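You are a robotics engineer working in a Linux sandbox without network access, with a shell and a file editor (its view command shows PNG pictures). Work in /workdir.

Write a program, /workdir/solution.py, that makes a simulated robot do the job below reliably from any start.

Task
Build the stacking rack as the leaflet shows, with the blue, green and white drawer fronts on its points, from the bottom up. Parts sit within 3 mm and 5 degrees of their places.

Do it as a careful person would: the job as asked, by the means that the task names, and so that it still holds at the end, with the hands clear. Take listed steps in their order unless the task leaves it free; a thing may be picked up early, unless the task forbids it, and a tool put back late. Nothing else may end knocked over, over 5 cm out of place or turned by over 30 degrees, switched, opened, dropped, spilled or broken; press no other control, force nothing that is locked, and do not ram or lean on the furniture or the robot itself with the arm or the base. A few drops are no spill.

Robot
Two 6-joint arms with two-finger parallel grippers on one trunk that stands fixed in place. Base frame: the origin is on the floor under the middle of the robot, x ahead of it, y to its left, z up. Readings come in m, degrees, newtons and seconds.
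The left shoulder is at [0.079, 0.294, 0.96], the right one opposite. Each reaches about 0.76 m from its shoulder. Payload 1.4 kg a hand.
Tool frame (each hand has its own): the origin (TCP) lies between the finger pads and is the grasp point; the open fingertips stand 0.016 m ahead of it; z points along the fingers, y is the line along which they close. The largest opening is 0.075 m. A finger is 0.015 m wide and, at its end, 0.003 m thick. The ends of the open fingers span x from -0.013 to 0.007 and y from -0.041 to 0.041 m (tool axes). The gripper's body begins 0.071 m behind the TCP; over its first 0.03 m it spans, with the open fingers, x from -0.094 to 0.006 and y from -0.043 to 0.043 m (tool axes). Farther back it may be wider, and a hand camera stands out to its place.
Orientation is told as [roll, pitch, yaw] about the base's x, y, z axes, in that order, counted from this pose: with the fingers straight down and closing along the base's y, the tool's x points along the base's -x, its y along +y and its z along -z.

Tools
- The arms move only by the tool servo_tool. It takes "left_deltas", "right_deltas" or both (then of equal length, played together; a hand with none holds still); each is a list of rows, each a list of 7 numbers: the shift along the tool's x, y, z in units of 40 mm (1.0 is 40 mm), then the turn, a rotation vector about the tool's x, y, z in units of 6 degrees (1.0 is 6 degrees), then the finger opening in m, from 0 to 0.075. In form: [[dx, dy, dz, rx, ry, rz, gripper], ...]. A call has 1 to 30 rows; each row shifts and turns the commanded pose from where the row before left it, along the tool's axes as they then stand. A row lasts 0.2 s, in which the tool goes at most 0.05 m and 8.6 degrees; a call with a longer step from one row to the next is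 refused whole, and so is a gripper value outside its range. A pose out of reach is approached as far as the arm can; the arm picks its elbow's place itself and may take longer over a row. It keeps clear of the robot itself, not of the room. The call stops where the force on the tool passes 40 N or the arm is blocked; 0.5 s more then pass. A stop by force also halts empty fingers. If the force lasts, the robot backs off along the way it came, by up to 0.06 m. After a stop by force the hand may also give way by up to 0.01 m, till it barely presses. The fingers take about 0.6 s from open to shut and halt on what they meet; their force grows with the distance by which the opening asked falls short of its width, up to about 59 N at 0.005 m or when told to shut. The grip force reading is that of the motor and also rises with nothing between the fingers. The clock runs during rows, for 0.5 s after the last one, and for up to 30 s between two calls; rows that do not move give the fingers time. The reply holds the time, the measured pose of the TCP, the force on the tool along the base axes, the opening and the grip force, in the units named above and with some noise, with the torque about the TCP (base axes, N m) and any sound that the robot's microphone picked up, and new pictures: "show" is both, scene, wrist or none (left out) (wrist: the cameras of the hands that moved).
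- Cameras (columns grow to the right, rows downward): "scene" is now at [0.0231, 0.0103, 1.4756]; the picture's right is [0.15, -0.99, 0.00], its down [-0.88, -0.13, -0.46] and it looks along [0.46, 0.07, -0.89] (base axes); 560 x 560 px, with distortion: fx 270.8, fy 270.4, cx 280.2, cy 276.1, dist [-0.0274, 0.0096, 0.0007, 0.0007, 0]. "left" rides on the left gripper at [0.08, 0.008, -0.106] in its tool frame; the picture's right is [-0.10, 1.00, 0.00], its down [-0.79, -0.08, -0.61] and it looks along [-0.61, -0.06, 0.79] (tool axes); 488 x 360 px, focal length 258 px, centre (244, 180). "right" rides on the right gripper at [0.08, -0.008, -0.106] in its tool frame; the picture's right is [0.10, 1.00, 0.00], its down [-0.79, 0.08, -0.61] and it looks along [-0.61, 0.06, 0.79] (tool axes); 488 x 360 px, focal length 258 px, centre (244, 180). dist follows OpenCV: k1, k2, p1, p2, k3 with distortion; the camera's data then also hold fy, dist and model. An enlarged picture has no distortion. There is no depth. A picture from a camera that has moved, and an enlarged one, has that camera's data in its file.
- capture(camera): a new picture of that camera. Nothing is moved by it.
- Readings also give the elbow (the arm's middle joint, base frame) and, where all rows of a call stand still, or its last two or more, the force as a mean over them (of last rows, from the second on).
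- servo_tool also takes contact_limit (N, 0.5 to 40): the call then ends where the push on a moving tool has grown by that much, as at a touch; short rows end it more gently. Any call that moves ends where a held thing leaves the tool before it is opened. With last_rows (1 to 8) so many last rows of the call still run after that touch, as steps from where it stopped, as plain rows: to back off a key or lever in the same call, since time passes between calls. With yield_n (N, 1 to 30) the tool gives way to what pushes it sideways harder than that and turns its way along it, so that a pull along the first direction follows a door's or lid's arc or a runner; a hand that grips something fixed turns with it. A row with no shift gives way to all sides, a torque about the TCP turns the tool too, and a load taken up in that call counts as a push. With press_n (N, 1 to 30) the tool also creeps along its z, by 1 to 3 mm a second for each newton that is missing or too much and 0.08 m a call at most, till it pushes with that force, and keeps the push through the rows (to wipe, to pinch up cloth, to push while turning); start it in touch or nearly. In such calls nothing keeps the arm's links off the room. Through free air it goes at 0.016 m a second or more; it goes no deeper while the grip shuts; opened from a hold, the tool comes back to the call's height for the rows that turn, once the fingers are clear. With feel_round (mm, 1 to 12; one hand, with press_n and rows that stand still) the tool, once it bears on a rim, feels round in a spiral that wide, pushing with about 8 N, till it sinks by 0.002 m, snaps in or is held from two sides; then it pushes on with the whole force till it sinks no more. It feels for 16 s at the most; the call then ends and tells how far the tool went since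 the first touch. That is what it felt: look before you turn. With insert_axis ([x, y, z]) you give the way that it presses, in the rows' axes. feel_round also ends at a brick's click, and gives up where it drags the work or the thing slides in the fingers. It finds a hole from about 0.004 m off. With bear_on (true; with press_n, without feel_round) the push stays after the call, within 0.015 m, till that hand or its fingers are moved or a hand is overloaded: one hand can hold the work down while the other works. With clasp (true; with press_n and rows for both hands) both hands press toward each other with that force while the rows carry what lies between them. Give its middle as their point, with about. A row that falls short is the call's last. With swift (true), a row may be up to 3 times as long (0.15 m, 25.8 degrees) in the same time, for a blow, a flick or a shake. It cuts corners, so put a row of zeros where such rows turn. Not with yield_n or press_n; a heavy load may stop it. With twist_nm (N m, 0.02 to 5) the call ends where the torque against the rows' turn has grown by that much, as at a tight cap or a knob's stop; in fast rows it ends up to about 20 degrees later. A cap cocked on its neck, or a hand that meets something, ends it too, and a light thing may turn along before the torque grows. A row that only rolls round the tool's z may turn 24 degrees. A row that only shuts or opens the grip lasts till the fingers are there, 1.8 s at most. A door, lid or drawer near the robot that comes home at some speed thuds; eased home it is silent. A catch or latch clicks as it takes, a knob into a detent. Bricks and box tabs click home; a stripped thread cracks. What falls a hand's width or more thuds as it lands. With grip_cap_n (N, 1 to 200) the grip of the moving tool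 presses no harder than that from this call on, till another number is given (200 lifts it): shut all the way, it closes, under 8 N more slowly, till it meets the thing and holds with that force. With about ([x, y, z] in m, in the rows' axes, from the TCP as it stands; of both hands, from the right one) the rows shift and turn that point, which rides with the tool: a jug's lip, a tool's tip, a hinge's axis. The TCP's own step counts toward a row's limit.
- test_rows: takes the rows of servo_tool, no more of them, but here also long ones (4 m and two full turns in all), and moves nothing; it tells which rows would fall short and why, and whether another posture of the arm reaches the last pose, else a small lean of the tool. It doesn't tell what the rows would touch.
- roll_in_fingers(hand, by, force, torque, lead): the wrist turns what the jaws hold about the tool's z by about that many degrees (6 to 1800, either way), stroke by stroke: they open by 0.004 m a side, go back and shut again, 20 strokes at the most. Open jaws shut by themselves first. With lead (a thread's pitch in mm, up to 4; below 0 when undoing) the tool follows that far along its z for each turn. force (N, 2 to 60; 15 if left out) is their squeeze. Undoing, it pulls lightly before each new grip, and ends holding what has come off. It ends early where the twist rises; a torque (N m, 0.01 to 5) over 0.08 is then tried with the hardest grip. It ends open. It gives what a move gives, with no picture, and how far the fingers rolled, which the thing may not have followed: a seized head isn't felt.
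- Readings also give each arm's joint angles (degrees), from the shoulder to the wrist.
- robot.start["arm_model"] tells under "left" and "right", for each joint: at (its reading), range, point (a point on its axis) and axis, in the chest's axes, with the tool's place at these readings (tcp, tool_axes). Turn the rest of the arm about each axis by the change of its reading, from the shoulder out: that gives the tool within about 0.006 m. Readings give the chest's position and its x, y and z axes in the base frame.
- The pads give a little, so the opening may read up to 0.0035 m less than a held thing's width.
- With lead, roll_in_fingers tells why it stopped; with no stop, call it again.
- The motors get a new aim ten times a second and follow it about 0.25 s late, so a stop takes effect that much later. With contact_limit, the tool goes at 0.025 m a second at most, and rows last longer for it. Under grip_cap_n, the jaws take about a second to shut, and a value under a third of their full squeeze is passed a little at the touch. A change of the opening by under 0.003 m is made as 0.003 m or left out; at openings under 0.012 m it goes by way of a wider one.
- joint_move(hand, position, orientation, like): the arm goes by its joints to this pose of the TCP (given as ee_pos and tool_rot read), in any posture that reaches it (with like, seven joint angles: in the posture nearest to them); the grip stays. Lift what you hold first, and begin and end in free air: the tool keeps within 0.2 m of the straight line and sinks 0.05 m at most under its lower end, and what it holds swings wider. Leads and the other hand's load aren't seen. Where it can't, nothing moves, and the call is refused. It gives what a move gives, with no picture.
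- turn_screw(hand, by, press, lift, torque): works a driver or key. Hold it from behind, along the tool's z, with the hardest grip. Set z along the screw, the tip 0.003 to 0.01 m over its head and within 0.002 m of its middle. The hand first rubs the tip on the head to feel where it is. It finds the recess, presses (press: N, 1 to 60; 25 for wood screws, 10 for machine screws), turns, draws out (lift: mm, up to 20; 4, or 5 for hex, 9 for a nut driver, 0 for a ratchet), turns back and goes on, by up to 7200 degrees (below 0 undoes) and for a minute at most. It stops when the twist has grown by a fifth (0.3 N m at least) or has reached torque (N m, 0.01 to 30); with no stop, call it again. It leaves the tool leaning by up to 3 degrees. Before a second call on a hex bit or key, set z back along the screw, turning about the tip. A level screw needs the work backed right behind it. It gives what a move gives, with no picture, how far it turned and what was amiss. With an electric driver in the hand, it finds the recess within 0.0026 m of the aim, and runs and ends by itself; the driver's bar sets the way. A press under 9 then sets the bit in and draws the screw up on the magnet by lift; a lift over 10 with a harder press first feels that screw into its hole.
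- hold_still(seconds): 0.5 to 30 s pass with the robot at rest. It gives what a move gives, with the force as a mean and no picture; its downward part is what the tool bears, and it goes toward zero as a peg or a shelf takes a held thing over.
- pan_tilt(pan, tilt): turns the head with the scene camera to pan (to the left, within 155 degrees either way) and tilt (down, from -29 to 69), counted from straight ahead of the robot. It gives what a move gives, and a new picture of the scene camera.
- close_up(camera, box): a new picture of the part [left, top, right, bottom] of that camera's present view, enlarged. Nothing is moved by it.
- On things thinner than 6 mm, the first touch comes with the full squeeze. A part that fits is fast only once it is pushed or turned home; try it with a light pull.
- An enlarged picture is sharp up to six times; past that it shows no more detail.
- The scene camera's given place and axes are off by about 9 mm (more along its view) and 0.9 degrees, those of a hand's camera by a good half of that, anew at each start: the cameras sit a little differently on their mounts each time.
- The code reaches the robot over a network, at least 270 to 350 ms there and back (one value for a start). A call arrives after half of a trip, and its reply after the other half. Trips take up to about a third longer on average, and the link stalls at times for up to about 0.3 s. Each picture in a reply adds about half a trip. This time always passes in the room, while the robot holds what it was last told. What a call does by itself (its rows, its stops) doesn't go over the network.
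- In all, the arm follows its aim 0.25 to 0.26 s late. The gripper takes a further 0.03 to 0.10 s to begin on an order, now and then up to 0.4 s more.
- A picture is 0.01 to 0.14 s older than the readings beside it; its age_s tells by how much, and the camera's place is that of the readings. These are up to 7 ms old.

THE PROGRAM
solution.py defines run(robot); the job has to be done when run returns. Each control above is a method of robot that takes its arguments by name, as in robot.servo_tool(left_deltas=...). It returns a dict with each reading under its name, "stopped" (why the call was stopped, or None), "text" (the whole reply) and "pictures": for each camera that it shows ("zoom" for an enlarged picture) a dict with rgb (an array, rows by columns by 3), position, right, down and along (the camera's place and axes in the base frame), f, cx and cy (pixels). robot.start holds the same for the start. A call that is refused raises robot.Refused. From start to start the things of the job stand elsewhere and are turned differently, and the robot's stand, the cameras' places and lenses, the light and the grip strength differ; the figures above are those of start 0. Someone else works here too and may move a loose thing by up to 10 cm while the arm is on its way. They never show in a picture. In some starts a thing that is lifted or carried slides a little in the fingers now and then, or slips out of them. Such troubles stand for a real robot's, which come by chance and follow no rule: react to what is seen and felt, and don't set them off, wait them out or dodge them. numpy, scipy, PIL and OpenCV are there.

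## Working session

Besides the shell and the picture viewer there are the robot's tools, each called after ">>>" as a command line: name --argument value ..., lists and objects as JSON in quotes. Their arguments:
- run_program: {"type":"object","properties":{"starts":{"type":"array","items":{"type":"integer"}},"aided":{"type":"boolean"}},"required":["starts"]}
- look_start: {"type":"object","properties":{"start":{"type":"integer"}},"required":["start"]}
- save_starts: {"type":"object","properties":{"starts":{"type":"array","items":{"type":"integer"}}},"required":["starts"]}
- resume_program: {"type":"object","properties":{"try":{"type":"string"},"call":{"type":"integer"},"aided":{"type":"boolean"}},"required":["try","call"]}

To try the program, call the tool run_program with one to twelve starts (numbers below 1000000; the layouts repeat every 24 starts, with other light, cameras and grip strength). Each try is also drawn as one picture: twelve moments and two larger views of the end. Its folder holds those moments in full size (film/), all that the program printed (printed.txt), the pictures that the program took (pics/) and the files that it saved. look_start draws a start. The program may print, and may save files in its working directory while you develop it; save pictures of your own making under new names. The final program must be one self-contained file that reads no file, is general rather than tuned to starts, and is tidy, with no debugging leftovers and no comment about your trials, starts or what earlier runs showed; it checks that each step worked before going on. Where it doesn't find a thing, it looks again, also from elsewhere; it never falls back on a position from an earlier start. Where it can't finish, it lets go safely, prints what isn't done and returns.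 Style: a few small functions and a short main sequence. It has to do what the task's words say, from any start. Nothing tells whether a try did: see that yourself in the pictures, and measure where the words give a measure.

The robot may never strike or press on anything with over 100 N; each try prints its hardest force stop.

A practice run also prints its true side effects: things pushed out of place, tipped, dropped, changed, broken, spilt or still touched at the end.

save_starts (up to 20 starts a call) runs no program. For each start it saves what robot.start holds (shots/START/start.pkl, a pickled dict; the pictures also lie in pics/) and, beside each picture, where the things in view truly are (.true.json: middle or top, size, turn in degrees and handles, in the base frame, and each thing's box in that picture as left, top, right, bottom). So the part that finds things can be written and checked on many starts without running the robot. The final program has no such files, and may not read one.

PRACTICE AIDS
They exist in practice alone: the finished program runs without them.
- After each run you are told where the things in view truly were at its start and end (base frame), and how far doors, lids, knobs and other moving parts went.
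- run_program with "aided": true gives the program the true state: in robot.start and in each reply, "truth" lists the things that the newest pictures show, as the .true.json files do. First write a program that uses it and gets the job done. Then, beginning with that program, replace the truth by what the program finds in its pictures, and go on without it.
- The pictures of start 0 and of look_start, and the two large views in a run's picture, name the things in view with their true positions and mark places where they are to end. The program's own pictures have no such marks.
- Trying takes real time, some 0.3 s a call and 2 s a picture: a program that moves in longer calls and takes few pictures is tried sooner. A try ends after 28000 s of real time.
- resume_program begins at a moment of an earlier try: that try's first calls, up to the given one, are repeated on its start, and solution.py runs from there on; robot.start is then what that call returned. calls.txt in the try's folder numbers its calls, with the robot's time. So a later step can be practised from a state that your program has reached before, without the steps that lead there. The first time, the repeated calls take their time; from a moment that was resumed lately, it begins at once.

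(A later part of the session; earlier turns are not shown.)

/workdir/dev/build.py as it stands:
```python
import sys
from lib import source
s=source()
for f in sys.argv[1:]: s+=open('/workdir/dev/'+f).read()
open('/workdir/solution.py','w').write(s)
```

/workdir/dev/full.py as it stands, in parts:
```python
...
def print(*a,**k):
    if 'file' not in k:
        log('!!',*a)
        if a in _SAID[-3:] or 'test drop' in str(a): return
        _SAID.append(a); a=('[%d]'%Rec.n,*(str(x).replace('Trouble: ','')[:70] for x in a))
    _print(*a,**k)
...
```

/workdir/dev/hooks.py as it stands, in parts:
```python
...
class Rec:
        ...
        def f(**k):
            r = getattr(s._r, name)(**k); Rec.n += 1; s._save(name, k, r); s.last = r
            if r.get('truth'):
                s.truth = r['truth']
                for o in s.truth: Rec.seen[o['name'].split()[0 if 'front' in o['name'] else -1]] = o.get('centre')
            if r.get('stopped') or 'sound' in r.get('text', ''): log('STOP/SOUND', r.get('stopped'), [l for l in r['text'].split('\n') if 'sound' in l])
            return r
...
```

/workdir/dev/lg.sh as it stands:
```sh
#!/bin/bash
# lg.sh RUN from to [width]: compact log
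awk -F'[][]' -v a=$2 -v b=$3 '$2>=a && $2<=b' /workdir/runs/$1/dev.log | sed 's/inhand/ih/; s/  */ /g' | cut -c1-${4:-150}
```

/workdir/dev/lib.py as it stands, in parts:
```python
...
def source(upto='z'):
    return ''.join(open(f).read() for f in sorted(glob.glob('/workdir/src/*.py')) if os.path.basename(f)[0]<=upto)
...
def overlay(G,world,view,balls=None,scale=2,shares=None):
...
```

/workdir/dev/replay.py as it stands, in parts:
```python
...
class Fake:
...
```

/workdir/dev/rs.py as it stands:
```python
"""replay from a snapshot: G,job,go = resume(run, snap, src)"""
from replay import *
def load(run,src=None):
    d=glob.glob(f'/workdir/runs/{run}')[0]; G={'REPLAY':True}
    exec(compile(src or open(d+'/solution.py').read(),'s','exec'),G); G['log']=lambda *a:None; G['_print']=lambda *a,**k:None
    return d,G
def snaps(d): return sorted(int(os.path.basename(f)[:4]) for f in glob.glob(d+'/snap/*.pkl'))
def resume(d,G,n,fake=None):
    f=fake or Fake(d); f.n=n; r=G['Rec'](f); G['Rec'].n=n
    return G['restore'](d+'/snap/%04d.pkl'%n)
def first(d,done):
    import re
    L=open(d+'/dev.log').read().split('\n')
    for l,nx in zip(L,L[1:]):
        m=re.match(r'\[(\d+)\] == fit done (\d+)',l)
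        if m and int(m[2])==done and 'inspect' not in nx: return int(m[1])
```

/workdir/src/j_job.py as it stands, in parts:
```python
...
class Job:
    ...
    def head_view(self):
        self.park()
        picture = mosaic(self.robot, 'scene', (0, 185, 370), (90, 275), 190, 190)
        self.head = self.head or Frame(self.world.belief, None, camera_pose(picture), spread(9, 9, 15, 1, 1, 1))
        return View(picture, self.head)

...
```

```bash
cd /workdir/dev; (python3 t8.py '029*' > /tmp/a.txt &  python3 t8.py '027*173' '027*174' '028*193' > /tmp/b.txt; wait); cat /tmp/a.txt /tmp/b.txt; cat hooks.py full.py vec.py; python3 build.py hooks.py full.py vec.py
```

```text
216 [] fr 2/0.96 ba 1/0.90 ti 0/0.91 ra 1/0.89 po 1/0.77
217 [] fr 1/0.99 ba 1/0.89 ti 0/0.87 ra 2/0.82 po 1/0.80
218 [] fr 2/0.98 ba 1/0.88 ti 0/0.89 ra 1/0.86 po 1/0.79
219 [] fr 5/0.99 ba 0/0.87 ti 0/0.90 ra 1/0.85 po 1/0.79
220 [] fr 1/0.98 ba 1/0.91 ti 0/0.81 ra 1/0.85 po 1/0.75
221 [] fr 2/0.98 ba 0/0.88 ti 1/0.79 ra 1/0.88 po 1/0.82
222 [] fr 3/0.98 ba 1/0.89 ti 1/0.90 ra 1/0.88 po 1/0.82
223 [] fr 2/0.98 ba 1/0.88 ti 0/0.84 ra 1/0.87 po 1/0.79
173 ['post'] fr 4/0.96 ba 1/0.88 ti 0/0.81 ra 1/0.89 po 1/0.75
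174 [] fr 2/0.96 ba 0/0.87 ti 1/0.86 ra 1/0.85 po 1/0.76
193 [] fr 3/0.97 ba 0/0.86 ti 0/0.84 ra 1/0.82 po 1/0.80


# ======================= development hooks
import pickle as _pk, time as _tm, os as _os, traceback as _tb
np.set_printoptions(precision=2, suppress=True, linewidth=200)
_LOG = open('dev.log', 'w') if not globals().get('REPLAY') else None
def log(*a):
    print('[%d]' % Rec.n, *a, file=_LOG, flush=True)
class Rec:
    n = 0; seen = {}
    def __init__(s, robot):
        s._r = robot; s.start = robot.start; s.Refused = robot.Refused; s.truth = robot.start.get('truth')
        s._f = open('calls.pkl', 'wb') if not globals().get('REPLAY') else None
        s._save('start', {}, robot.start); Rec.me = s
    def _save(s, name, k, r):
        if s._f:
            r = dict(r)
            if 'pictures' in r: r['pictures'] = {c: {a: b for a, b in p.items() if a != 'rgb'} for c, p in r['pictures'].items()}
            _pk.dump((name, k, r), s._f); s._f.flush()
    def __getattr__(s, name):
        def f(**k):
            r = getattr(s._r, name)(**k); Rec.n += 1; s._save(name, k, r); s.last = r
            if r.get('truth'):
                s.truth = r['truth']
                for o in s.truth: Rec.seen[o['name'].split()[0 if 'front' in o['name'] else -1]] = o.get('centre')
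            if r.get('stopped') or 'sound' in r.get('text', ''): log('STOP/SOUND', r.get('stopped'), [l for l in r['text'].split('\n') if 'sound' in l])
            return r
        return f
_observe = World.observe
def observe(self, view, balls=NO_BALLS, doubts=(), limit=0.5):
    before = view.camera.pose(); held = [p for p in self.known() if isinstance(p.parent, Arm)]; hb = [p.local for p in held]
    out = _observe(self, view, balls, doubts, limit); d = to_step(invert(before) @ view.camera.pose())
    log('  see cam%.1fmm/%.2f' % (norm(d[:3]) / MM, norm(d[3:]) / DEG), ' '.join('%s%s:%.2f' % ('*' * (p in doubts), tag(p), s) for p, s in out.items()),
        *['inhand %s' % (to_step(invert(b) @ p.local) / [MM, MM, MM, DEG, DEG, DEG]).round(1) for p, b in zip(held, hb)])
    if globals().get('ON_VIEW'): ON_VIEW(self, view, balls, out)
    return out
World.observe = observe
def tag(p): return p.name[:2] + str(p.slot.start // 6 - 1)
class _P(_pk.Pickler):
    def persistent_id(s, o):
        if isinstance(o, type) and globals().get(o.__name__) is o: return o.__name__
        if isinstance(o, Rec): return 'ROBOT'
class _U(_pk.Unpickler):
    def persistent_load(s, i): return getattr(Rec, 'me', None) if i == 'ROBOT' else globals()[i]
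def snapshot(job):
    if not globals().get('REPLAY'):
        _os.makedirs('snap', exist_ok=True)
        with open('snap/%04d.pkl' % (Rec.n + Rec.base), 'wb') as f: _P(f).dump(job)
def restore(path):
    with open(path, 'rb') as f: return _U(f).load()
Rec.base = 0
def _say(name,text):
    f=globals()[name]
    def g(*a,**k):
        log('>>',name,text(*a,**k),'t=%.0f'%Rec.me.last.get('time',0) if hasattr(Rec.me,'_r') and 'last' in vars(Rec.me) else ''); return f(*a,**k)
    globals()[name]=g
def _pitch(T): return np.degrees(np.arccos(-T[2,2]))
_say('clasp',lambda hold,part:'%s %s cost %.1f skew %d pitch %.0f at %s grip %s head %.0f'%(hold.arm.side,tag(part),hold.cost,hold.span>hold.width,_pitch(part.pose()@hold.pose),part.pose()[:3,3].round(3),(hold.grips.poses[hold.row][:3,3]/MM).round(),bearing(hold.pose[:,1])/DEG%180-90))
_say('put',lambda arm,frame,seat,*a,**k:'%s %s'%(tag(arm.held),(frame.pose()@seat)[:3,3].round(3)))
_say('pull',lambda arm,rail,p,h,way:'%s %s %s'%(tag(rail),p,way))
_say('drag',lambda hold,part,P:(lambda goal:'%s %d'%((goal-part.pose())[:3,3],(bearing(goal[:,0])-bearing(part.pose()[:,0]))/DEG))(P[-1]))
_say('press',lambda hold,part,seat:tag(part))
_say('release',lambda arm,*a,**k:'width %.1f'%(arm.width/MM))
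_say('detect_rack',lambda *a:'')
_misfit=misfit
def misfit(part,seat):
    out=_misfit(part,seat); log('  misfit %.1f %.1f'%(out[0]/MM,out[1]/MM)); return out
_print=print; _SAID=[]
def print(*a,**k):
    if 'file' not in k:
        log('!!',*a)
        if a in _SAID[-3:] or 'test drop' in str(a): return
        _SAID.append(a); a=('[%d]'%Rec.n,*(str(x).replace('Trouble: ','')[:70] for x in a))
    _print(*a,**k)
def _snap(name):
    f=getattr(Job,name)
    def g(self,*a,**k):
        if name in('fit','move_base','rescue'): snapshot(self)
        log('==',name,'done',sum(s.done() for s in self.steps))
        if name=='inspect': _fronts(self,'wrist')
        out=f(self,*a,**k)
        if name=='inspect': _fronts(self,'head'); log('  offs',*['%s %s'%(tag(s.part),((invert(s.seat)@s.part.local)[:3,3]/MM).round(1)) for s in a[0]],out)
        if name=='survey' and self.world.missing(): log('MISSING',*map(tag,self.world.missing()))
        return out
    setattr(Job,name,g)
def _fronts(job,what):
    p=[s.part for s in job.steps if s.kind=='front' and s.part]
    if not p or p[-1].parent is not job.base: return
    p=p[-1]; t=Rec.seen; k=p.name.split()[0]; s=''
    if k in t and 'base' in t: s='true %s'%((np.array(t[k])-t['base'])@job.base.pose()[:3,:2]*1000).round(1)
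    log('FRONT',what,tag(p),(p.local[:2,3]/MM).round(1),s)
for _n in ('inspect','fit','move_base','rescue','survey','seek'): _snap(_n)
_run=run
RESUME=None
def run(robot):
    global RESUME
    robot=Rec(robot)
    try:
        if isinstance(RESUME,list):
            def key(r): return np.ravel([p['position'] for p in (r.get('pictures') or {}).values()] or r['left_ee_pos'])
            def at(run,n):
                f=open('/workdir/runs/%s/calls.pkl'%run,'rb')
                for _ in range(n+1): c=_pk.load(f)
                k=key(c[2]); return np.abs(k-key(robot.start)).max() if len(k)==len(key(robot.start)) else 1e9
            RESUME='/workdir/runs/%s/snap/%04d.pkl'%min(RESUME,key=lambda r:at(*r)); log(RESUME)
        if RESUME:
            job=restore(RESUME); Rec.base=int(RESUME[-8:-4])
            try: globals().get('PRELUDE',lambda job:0)(job); job.build()
            except Trouble as t: print('Giving up',t)
            finally: job.finish()
        else: _run(robot)
    except Exception:
        log(_tb.format_exc()); print('CRASH',_tb.format_exc()[-200:])
    finally:
        log('END calls',Rec.n,'cpu %.0f'%_tm.process_time())

_adopt=Search.adopt
def _ad(me,p,s):
    _adopt(me,p,s)
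    if Rec.n>20: log('>> ADOPT',tag(p),'%.2f/%.0f'%(s.share,s.weight),'table' if s.on_table else 'flat' if s.evidence else 'lean',p.pose()[:3,3].round(3),'tilt %.0f'%np.degrees(np.arccos(p.pose()[2,2].clip(-1,1))))
Search.adopt=_ad
def vec(arm):
    part=arm.held; base=arm.world.base
    seats=np.concatenate([base.pose()@s.seat@GRIPS[part.kind].turns for s in JOB.steps if s.kind==part.kind]); T=part.pose()
    s=seats[(norm((seats-T)[:,:3,0])+20*norm((seats-T)[:,:3,3])).argmin()]
    l=unit(arm.pose()[:3,1]*(X+Y)); f=np.cross(l,Z); e=(T-s)[:3,3]*1e3; r=to_step(T@invert(s))[3:]/DEG
    return np.array([e@f,e@l,e[2],r[2],r@l]).round(1)
_ch=check_hold
def check_hold(arm,reply,target=None):
    _ch(arm,reply,target)
    v=vec(arm)
    if arm.held.kind in('tie','rail') and np.abs(v[:3]).max()<40: log('  VEC',v)
_build=Job.build
def _b(self):
    global JOB
    JOB=self; return _build(self)
Job.build=_b
```

```bash
cd /workdir/dev; ./lg.sh '027*173' 0 36 200 | grep -v misfit | tail -12; cat > t7.py <<'E'
from rs import *
src=source()+open('hooks.py').read()
d,G=load(sys.argv[1],src); f=Fake(d); job=G['Job'](f); w=job.world
f.n=next(i for i,c in enumerate(f.calls) if c[0]=='close_up')-1; job.park=lambda *a:None
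view=job.head_view()
G['take_stock'](w,view,[n for n in G['LOOKS'] if n!='post'])
for _ in range(3): G['map_table'](w,view); G['take_stock'](w,view,G['LOOKS'])
o=overlay(G,w,view,G['NO_BALLS'],1,{})
Image.fromarray(o).save('/workdir/v/a.png'); print(o.shape)
E
python3 t7.py '027*173'
```

```text
[15] see cam12.0mm/0.68 ba0:0.85 ti5:0.95 ra10:0.94 ra8:0.84 ra11:0.94
[17] see cam4.8mm/0.32 ra8:0.88 ba0:0.69 ra6:0.94 po14:0.84 po13:0.90 po16:0.89 ra11:0.95 ra7:0.97 po18:0.89
[19] see cam6.2mm/0.17 ra10:0.95 ra9:0.94 ra8:0.95 ra11:0.87 po17:0.79 po12:0.83 po15:0.87 po16:0.86 ti4:0.39 ba0:0.81 ra6:0.80 po18:0.95 po13:0.93
[22] see cam10.6mm/4.34 ba0:0.86 ra7:0.97 ra11:0.93 ra6:0.80 ra10:0.92 po14:0.80 po16:0.82 ti4:0.16 po18:0.87 po13:0.91 gr2:0.98 po15:0.93 ra8:0.84 bl1:0.90 wh3:0.97
[24] see cam5.9mm/0.55 ra10:0.90 ra9:0.92 ra11:0.94 ra8:0.94 po16:0.86 po15:0.83 po14:0.79 po17:0.91 po18:0.86 po13:0.84 ra6:0.95 po12:0.87
[26] see cam5.8mm/0.75 wh3:0.99 ba0:0.94 bl1:0.86 gr2:0.96 ti5:0.92
[28] see cam2.8mm/0.24 ra7:0.93 ra6:0.94 ba0:0.93 ra8:0.94
[30] see cam2.5mm/0.16 ba0:0.85 ti4:0.87 ra11:0.87 ra8:0.91 po16:0.91 po14:0.84 ra7:0.87 ra6:0.91 po18:0.95 po13:0.93 gr2:0.89
[30] == seek done 0
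[36] see cam1.4mm/0.34 ra8:0.88 ra7:0.89 ra11:0.92 ra9:0.90 ba0:0.90 po12:0.87 po15:0.86 po16:0.87 po14:0.87 ra10:0.96 po13:0.88 po17:0.88 po18:0.87 ra6:0.93
[36] == move_base done 0
[36] >> clasp left ti4 cost 1.2 skew 0 pitch 10 at [0.37 0.31 0.74] grip [-35. 0. 23.] head 0 t=0
(1113, 1652, 3)
```

View /workdir/v/a.png

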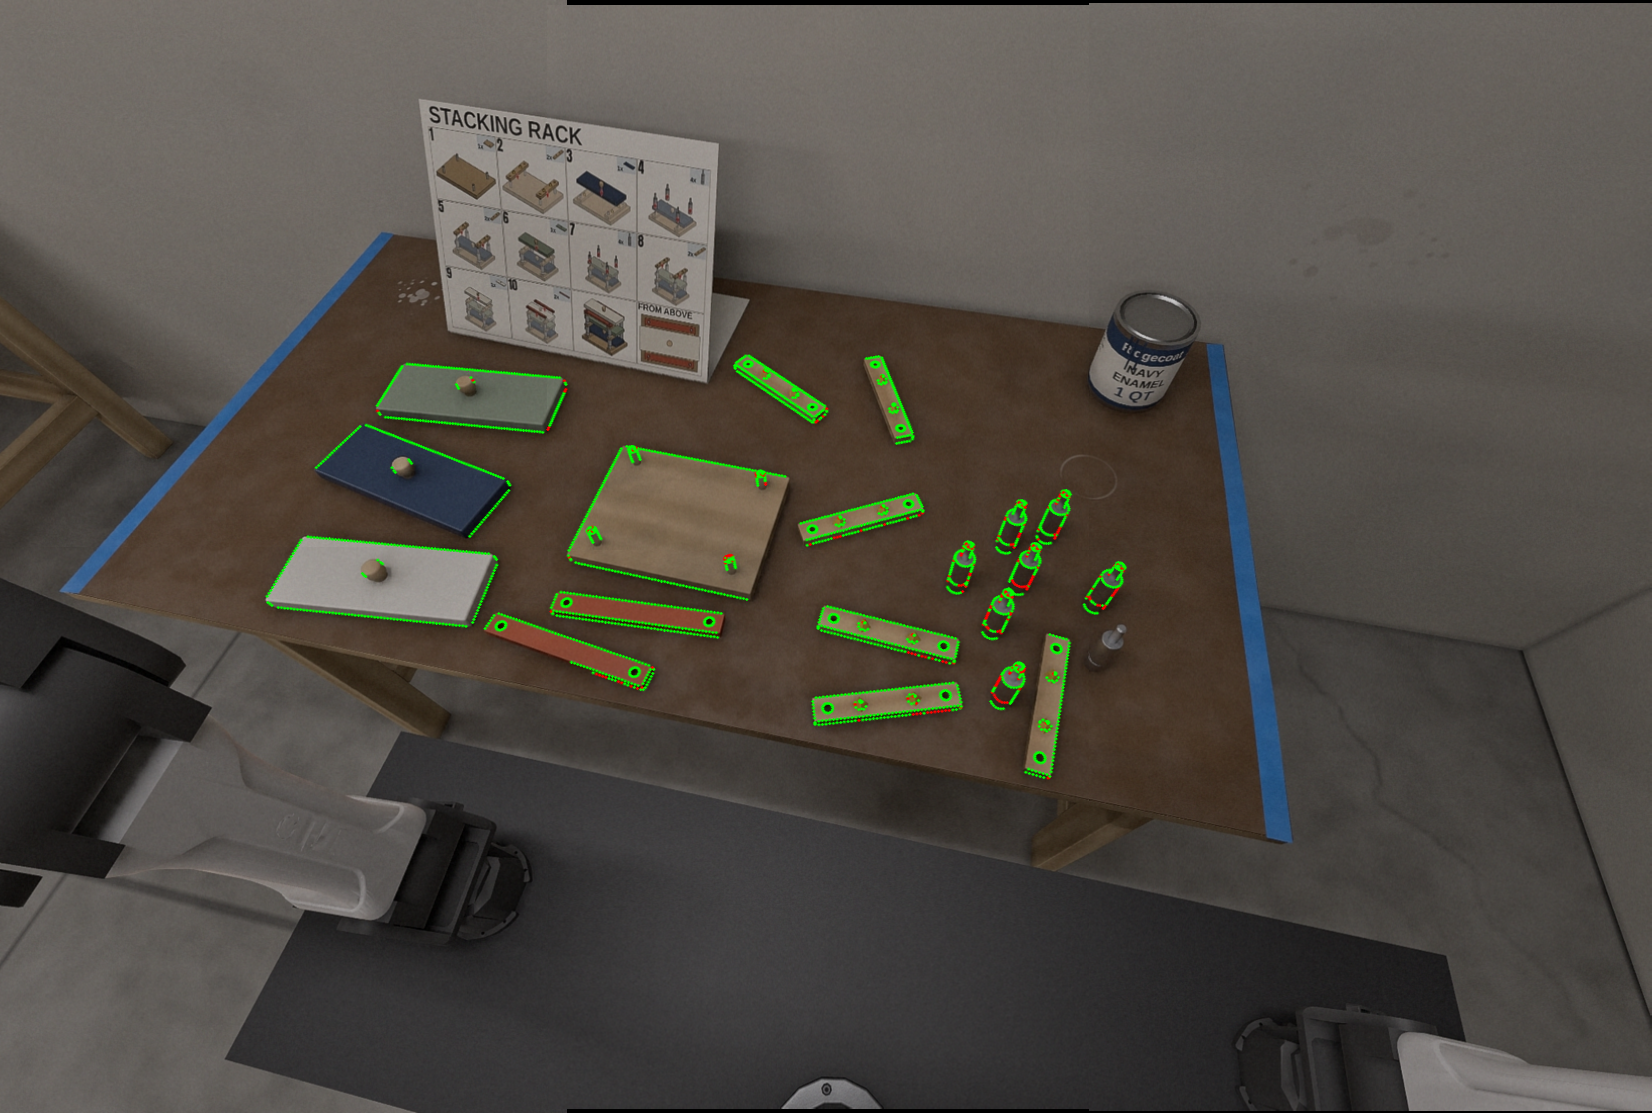

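>>> run_program --starts '[240,241,242,243,244,245,246,247,248,249,250,251]' --aided true

```text
start 240: the program ran to its end; ended at 1332 s after 572 calls; force stops 0; side effects: none; picture: runs/030_start240/film.png
truly, at the start (base frame, m): rack base middle [0.588, 0.299, 0.764], turned -93.0 degrees; pointed rail middle [0.446, 0.032, 0.751], turned 77.0 degrees; pointed rail middle [0.564, -0.056, 0.751], turned -94.0 degrees; blue slab front middle [0.524, 0.576, 0.761], turned -86.0 degrees; rack post middle [0.37, -0.079, 0.785], turned -122.0 degrees; rack post middle [0.426, -0.054, 0.785], turned -61.0 degrees; rack post middle [0.517, -0.158, 0.785], turned -93.0 degrees; rack post middle [0.627, -0.151, 0.785], turned -101.0 degrees; pointed rail middle [0.486, 0.101, 0.751], turned -90.0 degrees; pointed rail middle [0.446, -0.306, 0.751], turned 77.0 degrees; green slab front middle [0.655, 0.57, 0.761], turned -84.0 degrees; rack post middle [0.404, -0.131, 0.785], turned -107.0 degrees; rack post middle [0.465, -0.166, 0.785], turned -115.0 degrees; rack post middle [0.507, -0.206, 0.785], turned -89.0 degrees; rack post middle [0.653, -0.212, 0.785], turned -54.0 degrees; pointed rail middle [0.765, 0.176, 0.751], turned 44.0 degrees
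truly, at the end (base frame, m): rack base middle [0.502, 0.27, 0.764], turned -141.0 degrees; blue slab front middle [0.502, 0.27, 0.803], turned -141.0 degrees; rack post middle [0.609, 0.274, 0.891], turned -98.0 degrees; rack post middle [0.476, 0.167, 0.891], turned -58.0 degrees; pointed rail middle [0.436, 0.217, 0.771], turned -141.0 degrees; pointed rail middle [0.569, 0.324, 0.919], turned 39.0 degrees; green slab front middle [0.504, 0.271, 0.877], turned -141.0 degrees; rack post middle [0.476, 0.167, 0.817], turned -99.0 degrees; rack post middle [0.396, 0.267, 0.817], turned 4.0 degrees; rack post middle [0.396, 0.266, 0.891], turned 4.0 degrees; pointed rail middle [0.437, 0.217, 0.919], turned 39.0 degrees; pointed rail middle [0.437, 0.217, 0.845], turned 39.0 degrees; white slab front middle [0.503, 0.271, 0.951], turned -141.0 degrees; tie bar middle [0.543, 0.22, 0.926], turned -141.0 degrees; tie bar middle [0.463, 0.32, 0.926], turned 39.0 degrees
[572] The rack is built.

start 241: the program ran to its end; ended at 1204 s after 496 calls; force stops 0; side effects: none; picture: runs/030_start241/film.png
truly, at the start (base frame, m): rack base middle [0.511, 0.203, 0.764], turned -97.0 degrees; pointed rail middle [0.293, -0.057, 0.751], turned 139.0 degrees; pointed rail middle [0.404, -0.068, 0.751], turned -3.0 degrees; blue slab front middle [0.429, 0.494, 0.761], turned -91.0 degrees; rack post middle [0.303, -0.165, 0.785], turned -85.0 degrees; rack post middle [0.386, -0.187, 0.785], turned -84.0 degrees; rack post middle [0.559, -0.199, 0.785], turned -91.0 degrees; rack post middle [0.475, -0.213, 0.785], turned -57.0 degrees; pointed rail middle [0.522, -0.346, 0.751], turned 36.0 degrees; pointed rail middle [0.473, -0.036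, 0.751], turned -2.0 degrees; green slab front middle [0.579, 0.534, 0.761], turned -91.0 degrees; rack post middle [0.259, -0.22, 0.785], turned -106.0 degrees; rack post middle [0.314, -0.286, 0.785], turned -72.0 degrees; rack post middle [0.373, -0.289, 0.785], turned -110.0 degrees; rack post middle [0.4, -0.242, 0.785], turned -75.0 degrees; pointed rail middle [0.531, -0.071, 0.751], turned 175.0 degrees
truly, at the end (base frame, m): rack base middle [0.437, 0.175, 0.764], turned -59.0 degrees; pointed rail middle [0.482, 0.102, 0.771], turned -59.0 degrees; pointed rail middle [0.393, 0.247, 0.771], turned 121.0 degrees; blue slab front middle [0.439, 0.173, 0.803], turned -58.0 degrees; rack post middle [0.338, 0.214, 0.817], turned -123.0 degrees; rack post middle [0.427, 0.069, 0.891], turned -75.0 degrees; rack post middle [0.427, 0.069, 0.817], turned -40.0 degrees; pointed rail middle [0.482, 0.102, 0.919], turned 121.0 degrees; pointed rail middle [0.482, 0.102, 0.845], turned 121.0 degrees; green slab front middle [0.437, 0.175, 0.877], turned -59.0 degrees; rack post middle [0.448, 0.28, 0.891], turned 49.0 degrees; rack post middle [0.339, 0.214, 0.891], turned 28.0 degrees; rack post middle [0.537, 0.135, 0.891], turned 20.0 degrees; pointed rail middle [0.393, 0.247, 0.845], turned 121.0 degrees; pointed rail middle [0.393, 0.248, 0.919], turned -59.0 degrees; white slab front middle [0.437, 0.174, 0.951], turned -59.0 degrees
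[496] The rack is built.

start 242: the program ran to its end; ended at 1417 s after 581 calls; force stops 0; side effects: none; picture: runs/030_start242/film.png
truly, at the start (base frame, m): rack base middle [0.51, 0.265, 0.764], turned -91.0 degrees; pointed rail middle [0.337, -0.011, 0.751], turned -1.0 degrees; pointed rail middle [0.441, 0.049, 0.751], turned 13.0 degrees; blue slab front middle [0.472, 0.554, 0.761], turned -89.0 degrees; rack post middle [0.451, -0.067, 0.785], turned -107.0 degrees; rack post middle [0.376, -0.139, 0.785], turned -107.0 degrees; rack post middle [0.46, -0.132, 0.785], turned -86.0 degrees; rack post middle [0.602, -0.062, 0.785], turned -119.0 degrees; pointed rail middle [0.702, 0.044, 0.751], turned -6.0 degrees; pointed rail middle [0.503, 0.033, 0.751], turned 2.0 degrees; green slab front middle [0.623, 0.575, 0.761], turned -86.0 degrees; rack post middle [0.297, -0.127, 0.785], turned -103.0 degrees; rack post middle [0.426, -0.243, 0.785], turned -69.0 degrees; rack post middle [0.626, -0.135, 0.785], turned -101.0 degrees; rack post middle [0.536, -0.208, 0.785], turned -67.0 degrees; pointed rail middle [0.613, 0.054, 0.751], turned -1.0 degrees
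truly, at the end (base frame, m): rack base middle [0.479, 0.329, 0.764], turned -126.0 degrees; pointed rail middle [0.529, 0.398, 0.771], turned 54.0 degrees; pointed rail middle [0.429, 0.26, 0.771], turned 54.0 degrees; blue slab front middle [0.479, 0.33, 0.803], turned -125.0 degrees; rack post middle [0.477, 0.435, 0.817], turned 54.0 degrees; rack post middle [0.481, 0.222, 0.817], turned -95.0 degrees; rack post middle [0.378, 0.297, 0.817], turned 45.0 degrees; rack post middle [0.581, 0.36, 0.891], turned -127.0 degrees; pointed rail middle [0.43, 0.259, 0.919], turned 54.0 degrees; pointed rail middle [0.43, 0.26, 0.845], turned 54.0 degrees; green slab front middle [0.478, 0.328, 0.877], turned -126.0 degrees; rack post middle [0.477, 0.435, 0.891], turned 93.0 degrees; rack post middle [0.481, 0.222, 0.891], turned -66.0 degrees; rack post middle [0.378, 0.297, 0.891], turned 20.0 degrees; pointed rail middle [0.529, 0.398, 0.919], turned 54.0 degrees; pointed rail middle [0.529, 0.397, 0.845], turned 54.0 degrees
[292] the base is not where it was expected.
[581] The rack is built.

start 243: the program ran to its end; ended at 1204 s after 506 calls; force stops 0; side effects: none; picture: runs/030_start243/film.png
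truly, at the start (base frame, m): rack base middle [0.495, 0.3, 0.764], turned -90.0 degrees; pointed rail middle [0.356, 0.051, 0.751], turned 19.0 degrees; pointed rail middle [0.286, -0.004, 0.751], turned 1.0 degrees; blue slab front middle [0.479, 0.636, 0.761], turned -87.0 degrees; rack post middle [0.344, -0.107, 0.785], turned -118.0 degrees; rack post middle [0.446, -0.108, 0.785], turned -99.0 degrees; rack post middle [0.509, -0.094, 0.785], turned -107.0 degrees; rack post middle [0.558, -0.102, 0.785], turned -77.0 degrees; pointed rail middle [0.457, 0.013, 0.751], turned 156.0 degrees; pointed rail middle [0.75, 0.241, 0.751], turned -112.0 degrees; green slab front middle [0.62, 0.657, 0.761], turned -101.0 degrees; rack post middle [0.35, -0.172, 0.785], turned -80.0 degrees; rack post middle [0.618, -0.15, 0.785], turned -67.0 degrees; rack post middle [0.569, -0.163, 0.785], turned -77.0 degrees; pointed rail middle [0.549, 0.037, 0.751], turned 169.0 degrees; pointed rail middle [0.614, 0.017, 0.751], turned -178.0 degrees
truly, at the end (base frame, m): rack base middle [0.467, 0.262, 0.764], turned -56.0 degrees; pointed rail middle [0.42, 0.333, 0.771], turned 124.0 degrees; pointed rail middle [0.515, 0.191, 0.771], turned 124.0 degrees; blue slab front middle [0.466, 0.262, 0.803], turned -56.0 degrees; rack post middle [0.367, 0.297, 0.817], turned -44.0 degrees; rack post middle [0.568, 0.227, 0.891], turned 1.0 degrees; pointed rail middle [0.515, 0.191, 0.845], turned -56.0 degrees; pointed rail middle [0.421, 0.333, 0.845], turned -56.0 degrees; green slab front middle [0.468, 0.262, 0.877], turned -56.0 degrees; rack post middle [0.462, 0.156, 0.817], turned -138.0 degrees; rack post middle [0.367, 0.297, 0.891], turned -21.0 degrees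; rack post middle [0.461, 0.156, 0.891], turned -46.0 degrees; pointed rail middle [0.515, 0.191, 0.919], turned 124.0 degrees; pointed rail middle [0.421, 0.333, 0.919], turned 124.0 degrees; white slab front middle [0.469, 0.263, 0.951], turned -57.0 degrees; tie bar middle [0.414, 0.227, 0.926], turned 124.0 degrees
[46] the base is not where it was expected.
[506] The rack is built.

start 244: the program ran to its end; ended at 1314 s after 564 calls; force stops 0; side effects: none; picture: runs/030_start244/film.png
truly, at the start (base frame, m): rack base middle [0.57, 0.265, 0.764], turned 2.0 degrees; pointed rail middle [0.325, 0.021, 0.751], turned 6.0 degrees; pointed rail middle [0.396, 0.04, 0.751], turned 1.0 degrees; blue slab front middle [0.472, 0.659, 0.761], turned -87.0 degrees; rack post middle [0.339, -0.092, 0.785], turned -86.0 degrees; rack post middle [0.407, -0.104, 0.785], turned -94.0 degrees; rack post middle [0.544, 0.013, 0.785], turned -88.0 degrees; rack post middle [0.59, 0.026, 0.785], turned -115.0 degrees; pointed rail middle [0.452, -0.004, 0.751], turned -2.0 degrees; pointed rail middle [0.5, 0.018, 0.751], turned -2.0 degrees; green slab front middle [0.615, 0.64, 0.761], turned -74.0 degrees; rack post middle [0.363, -0.19, 0.785], turned -90.0 degrees; rack post middle [0.41, -0.195, 0.785], turned -115.0 degrees; rack post middle [0.537, -0.095, 0.785], turned -100.0 degrees; rack post middle [0.496, -0.166, 0.785], turned -94.0 degrees; pointed rail middle [0.739, 0.092, 0.751], turned -130.0 degrees
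truly, at the end (base frame, m): rack base middle [0.487, 0.261, 0.764], turned 38.0 degrees; pointed rail middle [0.554, 0.314, 0.771], turned 38.0 degrees; pointed rail middle [0.42, 0.209, 0.771], turned 38.0 degrees; blue slab front middle [0.486, 0.261, 0.803], turned -142.0 degrees; rack post middle [0.459, 0.158, 0.817], turned -130.0 degrees; rack post middle [0.593, 0.263, 0.891], turned -139.0 degrees; pointed rail middle [0.554, 0.313, 0.845], turned 38.0 degrees; pointed rail middle [0.42, 0.209, 0.845], turned 38.0 degrees; green slab front middle [0.487, 0.262, 0.877], turned -142.0 degrees; rack post middle [0.381, 0.259, 0.817], turned 22.0 degrees; rack post middle [0.514, 0.364, 0.891], turned 30.0 degrees; rack post middle [0.459, 0.158, 0.891], turned -109.0 degrees; rack post middle [0.38, 0.259, 0.891], turned 35.0 degrees; pointed rail middle [0.554, 0.314, 0.919], turned -142.0 degrees; pointed rail middle [0.42, 0.208, 0.919], turned -142.0 degrees; white slab front middle [0.487, 0.26, 0.951], turned -140.0 degrees
[258] the rail does not go home.
[564] The rack is built.

start 245: the program ran to its end; ended at 1429 s after 609 calls; force stops 0; side effects: none; picture: runs/030_start245/film.png
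truly, at the start (base frame, m): rack base middle [0.502, 0.299, 0.764], turned -92.0 degrees; pointed rail middle [0.316, 0.012, 0.751], turned 18.0 degrees; pointed rail middle [0.398, 0.024, 0.751], turned -4.0 degrees; blue slab front middle [0.493, 0.664, 0.761], turned -102.0 degrees; rack post middle [0.349, -0.108, 0.785], turned -88.0 degrees; rack post middle [0.481, -0.046, 0.785], turned -100.0 degrees; rack post middle [0.43, -0.092, 0.785], turned -75.0 degrees; rack post middle [0.549, -0.1, 0.785], turned -105.0 degrees; pointed rail middle [0.549, 0.082, 0.751], turned 29.0 degrees; pointed rail middle [0.352, -0.157, 0.751], turned 84.0 degrees; green slab front middle [0.642, 0.654, 0.761], turned -85.0 degrees; rack post middle [0.411, -0.208, 0.785], turned -87.0 degrees; rack post middle [0.487, -0.208, 0.785], turned -86.0 degrees; rack post middle [0.494, -0.118, 0.785], turned -58.0 degrees; rack post middle [0.573, -0.148, 0.785], turned -115.0 degrees; pointed rail middle [0.761, 0.082, 0.751], turned -65.0 degrees
truly, at the end (base frame, m): rack base middle [0.47, 0.366, 0.764], turned -128.0 degrees; pointed rail middle [0.523, 0.434, 0.771], turned 52.0 degrees; pointed rail middle [0.419, 0.299, 0.771], turned 52.0 degrees; blue slab front middle [0.47, 0.366, 0.803], turned -127.0 degrees; rack post middle [0.469, 0.26, 0.817], turned -105.0 degrees; rack post middle [0.472, 0.473, 0.817], turned 82.0 degrees; rack post middle [0.472, 0.473, 0.891], turned 25.0 degrees; pointed rail middle [0.523, 0.434, 0.845], turned 52.0 degrees; pointed rail middle [0.419, 0.299, 0.845], turned 52.0 degrees; green slab front middle [0.471, 0.367, 0.877], turned -127.0 degrees; rack post middle [0.469, 0.26, 0.891], turned -75.0 degrees; rack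 post middle [0.368, 0.338, 0.817], turned 87.0 degrees; rack post middle [0.368, 0.338, 0.891], turned 1.0 degrees; pointed rail middle [0.419, 0.298, 0.919], turned -127.0 degrees; pointed rail middle [0.523, 0.434, 0.919], turned -128.0 degrees; white slab front middle [0.472, 0.366, 0.951], turned 53.0 degrees
[609] The rack is built.

start 246: the program ran to its end; ended at 1437 s after 605 calls; force stops 0; side effects: none; picture: runs/030_start246/film.png
truly, at the start (base frame, m): rack base middle [0.547, 0.224, 0.764], turned -89.0 degrees; pointed rail middle [0.362, 0.011, 0.751], turned -9.0 degrees; pointed rail middle [0.397, -0.354, 0.751], turned 127.0 degrees; blue slab front middle [0.513, 0.502, 0.761], turned -90.0 degrees; rack post middle [0.366, -0.168, 0.785], turned -110.0 degrees; rack post middle [0.551, -0.073, 0.785], turned -117.0 degrees; rack post middle [0.629, -0.059, 0.785], turned -122.0 degrees; rack post middle [0.717, -0.099, 0.785], turned -56.0 degrees; pointed rail middle [0.456, -0.027, 0.751], turned 27.0 degrees; pointed rail middle [0.673, 0.19, 0.751], turned -174.0 degrees; green slab front middle [0.635, 0.485, 0.761], turned -82.0 degrees; rack post middle [0.341, -0.256, 0.785], turned -92.0 degrees; rack post middle [0.483, -0.254, 0.785], turned -104.0 degrees; rack post middle [0.536, -0.207, 0.785], turned -102.0 degrees; rack post middle [0.742, -0.221, 0.785], turned -80.0 degrees; pointed rail middle [0.639, 0.008, 0.751], turned -77.0 degrees
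truly, at the end (base frame, m): rack base middle [0.524, 0.174, 0.764], turned -61.0 degrees; pointed rail middle [0.483, 0.248, 0.771], turned 119.0 degrees; pointed rail middle [0.566, 0.099, 0.845], turned 119.0 degrees; blue slab front middle [0.524, 0.174, 0.803], turned -61.0 degrees; rack post middle [0.622, 0.13, 0.891], turned -62.0 degrees; rack post middle [0.426, 0.217, 0.891], turned -3.0 degrees; pointed rail middle [0.566, 0.099, 0.771], turned 119.0 degrees; pointed rail middle [0.483, 0.248, 0.919], turned -61.0 degrees; green slab front middle [0.528, 0.168, 0.877], turned -61.0 degrees; rack post middle [0.427, 0.217, 0.817], turned -105.0 degrees; rack post middle [0.51, 0.068, 0.891], turned -40.0 degrees; rack post middle [0.51, 0.068, 0.817], turned -87.0 degrees; rack post middle [0.539, 0.279, 0.891], turned 54.0 degrees; pointed rail middle [0.483, 0.248, 0.845], turned -61.0 degrees; pointed rail middle [0.566, 0.099, 0.919], turned -61.0 degrees; white slab front middle [0.524, 0.174, 0.951], turned -61.0 degrees
[605] The rack is built.

start 247: the program ran to its end; ended at 1216 s after 501 calls; force stops 0; side effects: none; picture: runs/030_start247/film.png
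truly, at the start (base frame, m): rack base middle [0.498, 0.26, 0.764], turned 88.0 degrees; pointed rail middle [0.313, 0.093, 0.751], turned -5.0 degrees; pointed rail middle [0.375, 0.05, 0.751], turned 2.0 degrees; blue slab front middle [0.472, 0.613, 0.761], turned -91.0 degrees; rack post middle [0.325, -0.106, 0.785], turned -80.0 degrees; rack post middle [0.371, -0.072, 0.785], turned -82.0 degrees; rack post middle [0.482, -0.1, 0.785], turned -104.0 degrees; rack post middle [0.524, -0.096, 0.785], turned -80.0 degrees; pointed rail middle [0.442, 0.04, 0.751], turned 0.0 degrees; pointed rail middle [0.477, -0.228, 0.751], turned 97.0 degrees; green slab front middle [0.591, 0.658, 0.761], turned -89.0 degrees; rack post middle [0.38, -0.15, 0.785], turned -98.0 degrees; rack post middle [0.316, -0.174, 0.785], turned -101.0 degrees; rack post middle [0.592, -0.072, 0.785], turned -103.0 degrees; rack post middle [0.502, -0.161, 0.785], turned -106.0 degrees; pointed rail middle [0.554, 0.059, 0.751], turned -116.0 degrees
truly, at the end (base frame, m): rack base middle [0.468, 0.327, 0.764], turned 54.0 degrees; pointed rail middle [0.519, 0.395, 0.771], turned 54.0 degrees; pointed rail middle [0.419, 0.258, 0.771], turned 54.0 degrees; blue slab front middle [0.469, 0.327, 0.803], turned -126.0 degrees; rack post middle [0.467, 0.433, 0.817], turned -83.0 degrees; rack post middle [0.57, 0.358, 0.891], turned -120.0 degrees; rack post middle [0.467, 0.433, 0.891], turned 62.0 degrees; pointed rail middle [0.519, 0.395, 0.845], turned 54.0 degrees; pointed rail middle [0.519, 0.395, 0.919], turned 54.0 degrees; green slab front middle [0.467, 0.327, 0.877], turned -126.0 degrees; rack post middle [0.366, 0.296, 0.817], turned 25.0 degrees; rack post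 middle [0.47, 0.22, 0.817], turned -76.0 degrees; rack post middle [0.367, 0.295, 0.891], turned -1.0 degrees; rack post middle [0.47, 0.22, 0.891], turned -95.0 degrees; pointed rail middle [0.418, 0.258, 0.845], turned -126.0 degrees; pointed rail middle [0.419, 0.257, 0.919], turned 54.0 degrees
[501] The rack is built.

start 248: the program ran to its end; ended at 1353 s after 573 calls; force stops 0; side effects: none; picture: runs/030_start248/film.png
truly, at the start (base frame, m): rack base middle [0.738, 0.089, 0.764], turned -3.0 degrees; pointed rail middle [0.402, -0.417, 0.751], turned 78.0 degrees; pointed rail middle [0.387, -0.118, 0.751], turned 0.0 degrees; blue slab front middle [0.472, 0.465, 0.761], turned -90.0 degrees; rack post middle [0.333, -0.243, 0.785], turned -114.0 degrees; rack post middle [0.337, -0.162, 0.785], turned -97.0 degrees; rack post middle [0.439, -0.24, 0.785], turned -88.0 degrees; rack post middle [0.498, -0.203, 0.785], turned -71.0 degrees; pointed rail middle [0.487, -0.082, 0.751], turned 7.0 degrees; pointed rail middle [0.523, 0.143, 0.751], turned 173.0 degrees; green slab front middle [0.598, 0.482, 0.761], turned 100.0 degrees; rack post middle [0.373, -0.321, 0.785], turned -86.0 degrees; rack post middle [0.296, -0.289, 0.785], turned -90.0 degrees; rack post middle [0.539, -0.195, 0.785], turned -85.0 degrees; rack post middle [0.544, -0.351, 0.785], turned -76.0 degrees; pointed rail middle [0.785, -0.159, 0.751], turned 49.0 degrees
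truly, at the end (base frame, m): rack base middle [0.542, 0.202, 0.764], turned -60.0 degrees; pointed rail middle [0.584, 0.129, 0.919], turned 120.0 degrees; pointed rail middle [0.584, 0.128, 0.845], turned 119.0 degrees; blue slab front middle [0.542, 0.202, 0.803], turned -60.0 degrees; rack post middle [0.528, 0.097, 0.817], turned -141.0 degrees; rack post middle [0.64, 0.16, 0.891], turned -12.0 degrees; pointed rail middle [0.501, 0.276, 0.771], turned 120.0 degrees; pointed rail middle [0.584, 0.128, 0.771], turned -61.0 degrees; green slab front middle [0.543, 0.202, 0.877], turned 119.0 degrees; rack post middle [0.556, 0.308, 0.891], turned 32.0 degrees; rack post middle [0.445, 0.245, 0.817], turned -90.0 degrees; rack post middle [0.528, 0.097, 0.891], turned -84.0 degrees; rack post middle [0.445, 0.245, 0.891], turned 17.0 degrees; pointed rail middle [0.501, 0.277, 0.919], turned 120.0 degrees; pointed rail middle [0.5, 0.276, 0.845], turned 119.0 degrees; white slab front middle [0.543, 0.203, 0.951], turned -61.0 degrees
[287] the left arm fell short: stopped in row 8 (left hand): the held thing 
[419] the right arm fell short: stopped in row 7 (right hand): the held thin
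[573] The rack is built.

start 249: the program ran to its end; ended at 1356 s after 579 calls; force stops 0; side effects: none; picture: runs/030_start249/film.png
truly, at the start (base frame, m): rack base middle [0.519, 0.113, 0.764], turned -81.0 degrees; pointed rail middle [0.3, -0.081, 0.751], turned 3.0 degrees; pointed rail middle [0.365, -0.046, 0.751], turned 8.0 degrees; blue slab front middle [0.465, 0.417, 0.761], turned -91.0 degrees; rack post middle [0.371, -0.256, 0.785], turned -119.0 degrees; rack post middle [0.415, -0.236, 0.785], turned -79.0 degrees; rack post middle [0.5, -0.143, 0.785], turned -86.0 degrees; rack post middle [0.63, -0.194, 0.785], turned -80.0 degrees; pointed rail middle [0.43, -0.117, 0.751], turned -4.0 degrees; pointed rail middle [0.759, 0.069, 0.751], turned 142.0 degrees; green slab front middle [0.614, 0.417, 0.761], turned -106.0 degrees; rack post middle [0.317, -0.244, 0.785], turned -127.0 degrees; rack post middle [0.469, -0.23, 0.785], turned -114.0 degrees; rack post middle [0.543, -0.226, 0.785], turned -74.0 degrees; rack post middle [0.513, -0.291, 0.785], turned -91.0 degrees; pointed rail middle [0.63, -0.096, 0.751], turned 89.0 degrees
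truly, at the end (base frame, m): rack base middle [0.5, 0.109, 0.764], turned -70.0 degrees; pointed rail middle [0.471, 0.189, 0.771], turned 110.0 degrees; pointed rail middle [0.529, 0.029, 0.845], turned 110.0 degrees; blue slab front middle [0.501, 0.109, 0.803], turned -70.0 degrees; rack post middle [0.589, 0.051, 0.891], turned -56.0 degrees; rack post middle [0.469, 0.008, 0.891], turned -13.0 degrees; rack post middle [0.411, 0.168, 0.891], turned -13.0 degrees; pointed rail middle [0.529, 0.029, 0.771], turned 110.0 degrees; pointed rail middle [0.69, 0.128, 0.751], turned 168.0 degrees; green slab front middle [0.502, 0.108, 0.877], turned -70.0 degrees; rack post middle [0.469, 0.008, 0.817], turned -103.0 degrees; rack post middle [0.532, 0.211, 0.891], turned -3.0 degrees; rack post middle [0.411, 0.167, 0.817], turned -80.0 degrees; pointed rail middle [0.471, 0.189, 0.845], turned 110.0 degrees; pointed rail middle [0.529, 0.03, 0.919], turned 110.0 degrees; white slab front middle [0.336, 0.444, 0.761], turned -87.0 degrees
[60] the rail is not where it was expected.
[525] a rail is out of reach.
[579] Giving up: the work makes no headway.
[579] Not fitted: rail, white front, tie, tie.

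start 250: the program ran to its end; ended at 2141 s after 845 calls; force stops 0; side effects: none; picture: runs/030_start250/film.png
truly, at the start (base frame, m): rack base middle [0.508, 0.174, 0.764], turned -85.0 degrees; pointed rail middle [0.307, -0.048, 0.751], turned 179.0 degrees; pointed rail middle [0.484, -0.426, 0.751], turned -102.0 degrees; blue slab front middle [0.477, 0.497, 0.761], turned -87.0 degrees; rack post middle [0.322, -0.236, 0.785], turned -106.0 degrees; rack post middle [0.393, -0.145, 0.785], turned -54.0 degrees; rack post middle [0.57, -0.193, 0.785], turned -92.0 degrees; rack post middle [0.491, -0.236, 0.785], turned -102.0 degrees; pointed rail middle [0.442, -0.11, 0.751], turned 0.0 degrees; pointed rail middle [0.777, -0.149, 0.751], turned -158.0 degrees; green slab front middle [0.595, 0.493, 0.761], turned -90.0 degrees; rack post middle [0.324, -0.294, 0.785], turned -84.0 degrees; rack post middle [0.517, -0.189, 0.785], turned -73.0 degrees; rack post middle [0.436, -0.268, 0.785], turned -88.0 degrees; rack post middle [0.628, -0.205, 0.785], turned -103.0 degrees; pointed rail middle [0.534, -0.057, 0.751], turned -150.0 degrees
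truly, at the end (base frame, m): rack base middle [0.463, 0.16, 0.764], turned -63.0 degrees; pointed rail middle [0.501, 0.084, 0.771], turned -63.0 degrees; pointed rail middle [0.502, 0.085, 0.845], turned -63.0 degrees; blue slab front middle [0.462, 0.161, 0.803], turned -63.0 degrees; rack post middle [0.367, 0.206, 0.817], turned -62.0 degrees; rack post middle [0.481, 0.265, 0.891], turned -30.0 degrees; pointed rail middle [0.424, 0.236, 0.845], turned 117.0 degrees; pointed rail middle [0.503, 0.085, 0.919], turned -63.0 degrees; green slab front middle [0.459, 0.165, 0.877], turned -62.0 degrees; rack post middle [0.367, 0.207, 0.891], turned -133.0 degrees; rack post middle [0.445, 0.055, 0.891], turned -91.0 degrees; rack post middle [0.445, 0.055, 0.817], turned -15.0 degrees; rack post middle [0.559, 0.114, 0.891], turned -120.0 degrees; pointed rail middle [0.424, 0.236, 0.771], turned -63.0 degrees; pointed rail middle [0.424, 0.236, 0.919], turned -63.0 degrees; white slab front middle [0.462, 0.161, 0.951], turned -63.0 degrees
[392] the rail is not where it was expected.
[438] the fingers missed the rail.
[622] the fingers cannot be brought to the rail.
[845] The rack is built.

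start 251: the program ran to its end; ended at 1098 s after 461 calls; force stops 0; side effects: none; picture: runs/030_start251/film.png
truly, at the start (base frame, m): rack base middle [0.494, 0.189, 0.764], turned 119.0 degrees; pointed rail middle [0.273, -0.015, 0.751], turned -171.0 degrees; pointed rail middle [0.334, -0.06, 0.751], turned 0.0 degrees; blue slab front middle [0.425, 0.543, 0.761], turned -88.0 degrees; rack post middle [0.266, -0.181, 0.785], turned -59.0 degrees; rack post middle [0.377, -0.084, 0.785], turned -83.0 degrees; rack post middle [0.441, -0.101, 0.785], turned -119.0 degrees; rack post middle [0.454, -0.211, 0.785], turned -110.0 degrees; pointed rail middle [0.576, -0.077, 0.751], turned 64.0 degrees; pointed rail middle [0.44, -0.364, 0.751], turned 117.0 degrees; green slab front middle [0.558, 0.475, 0.761], turned -81.0 degrees; rack post middle [0.266, -0.124, 0.785], turned -91.0 degrees; rack post middle [0.358, -0.257, 0.785], turned -68.0 degrees; rack post middle [0.538, -0.19, 0.785], turned -74.0 degrees; rack post middle [0.512, -0.247, 0.785], turned -62.0 degrees; pointed rail middle [0.662, -0.22, 0.751], turned -23.0 degrees
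truly, at the end (base frame, m): rack base middle [0.494, 0.189, 0.764], turned 119.0 degrees; pointed rail middle [0.535, 0.115, 0.771], turned -61.0 degrees; pointed rail middle [0.535, 0.115, 0.845], turned 119.0 degrees; blue slab front middle [0.494, 0.188, 0.803], turned -61.0 degrees; rack post middle [0.397, 0.233, 0.817], turned -50.0 degrees; rack post middle [0.51, 0.295, 0.891], turned -22.0 degrees; pointed rail middle [0.453, 0.264, 0.771], turned 119.0 degrees; pointed rail middle [0.535, 0.115, 0.919], turned 118.0 degrees; green slab front middle [0.494, 0.19, 0.877], turned -61.0 degrees; rack post middle [0.479, 0.084, 0.817], turned 26.0 degrees; rack post middle [0.591, 0.145, 0.891], turned 35.0 degrees; rack post middle [0.479, 0.084, 0.891], turned -91.0 degrees; rack post middle [0.397, 0.233, 0.891], turned 10.0 degrees; pointed rail middle [0.454, 0.264, 0.919], turned -61.0 degrees; pointed rail middle [0.453, 0.264, 0.845], turned -61.0 degrees; white slab front middle [0.494, 0.189, 0.951], turned -61.0 degrees
[364] the white front is not where it was expected.
[461] The rack is built.
```

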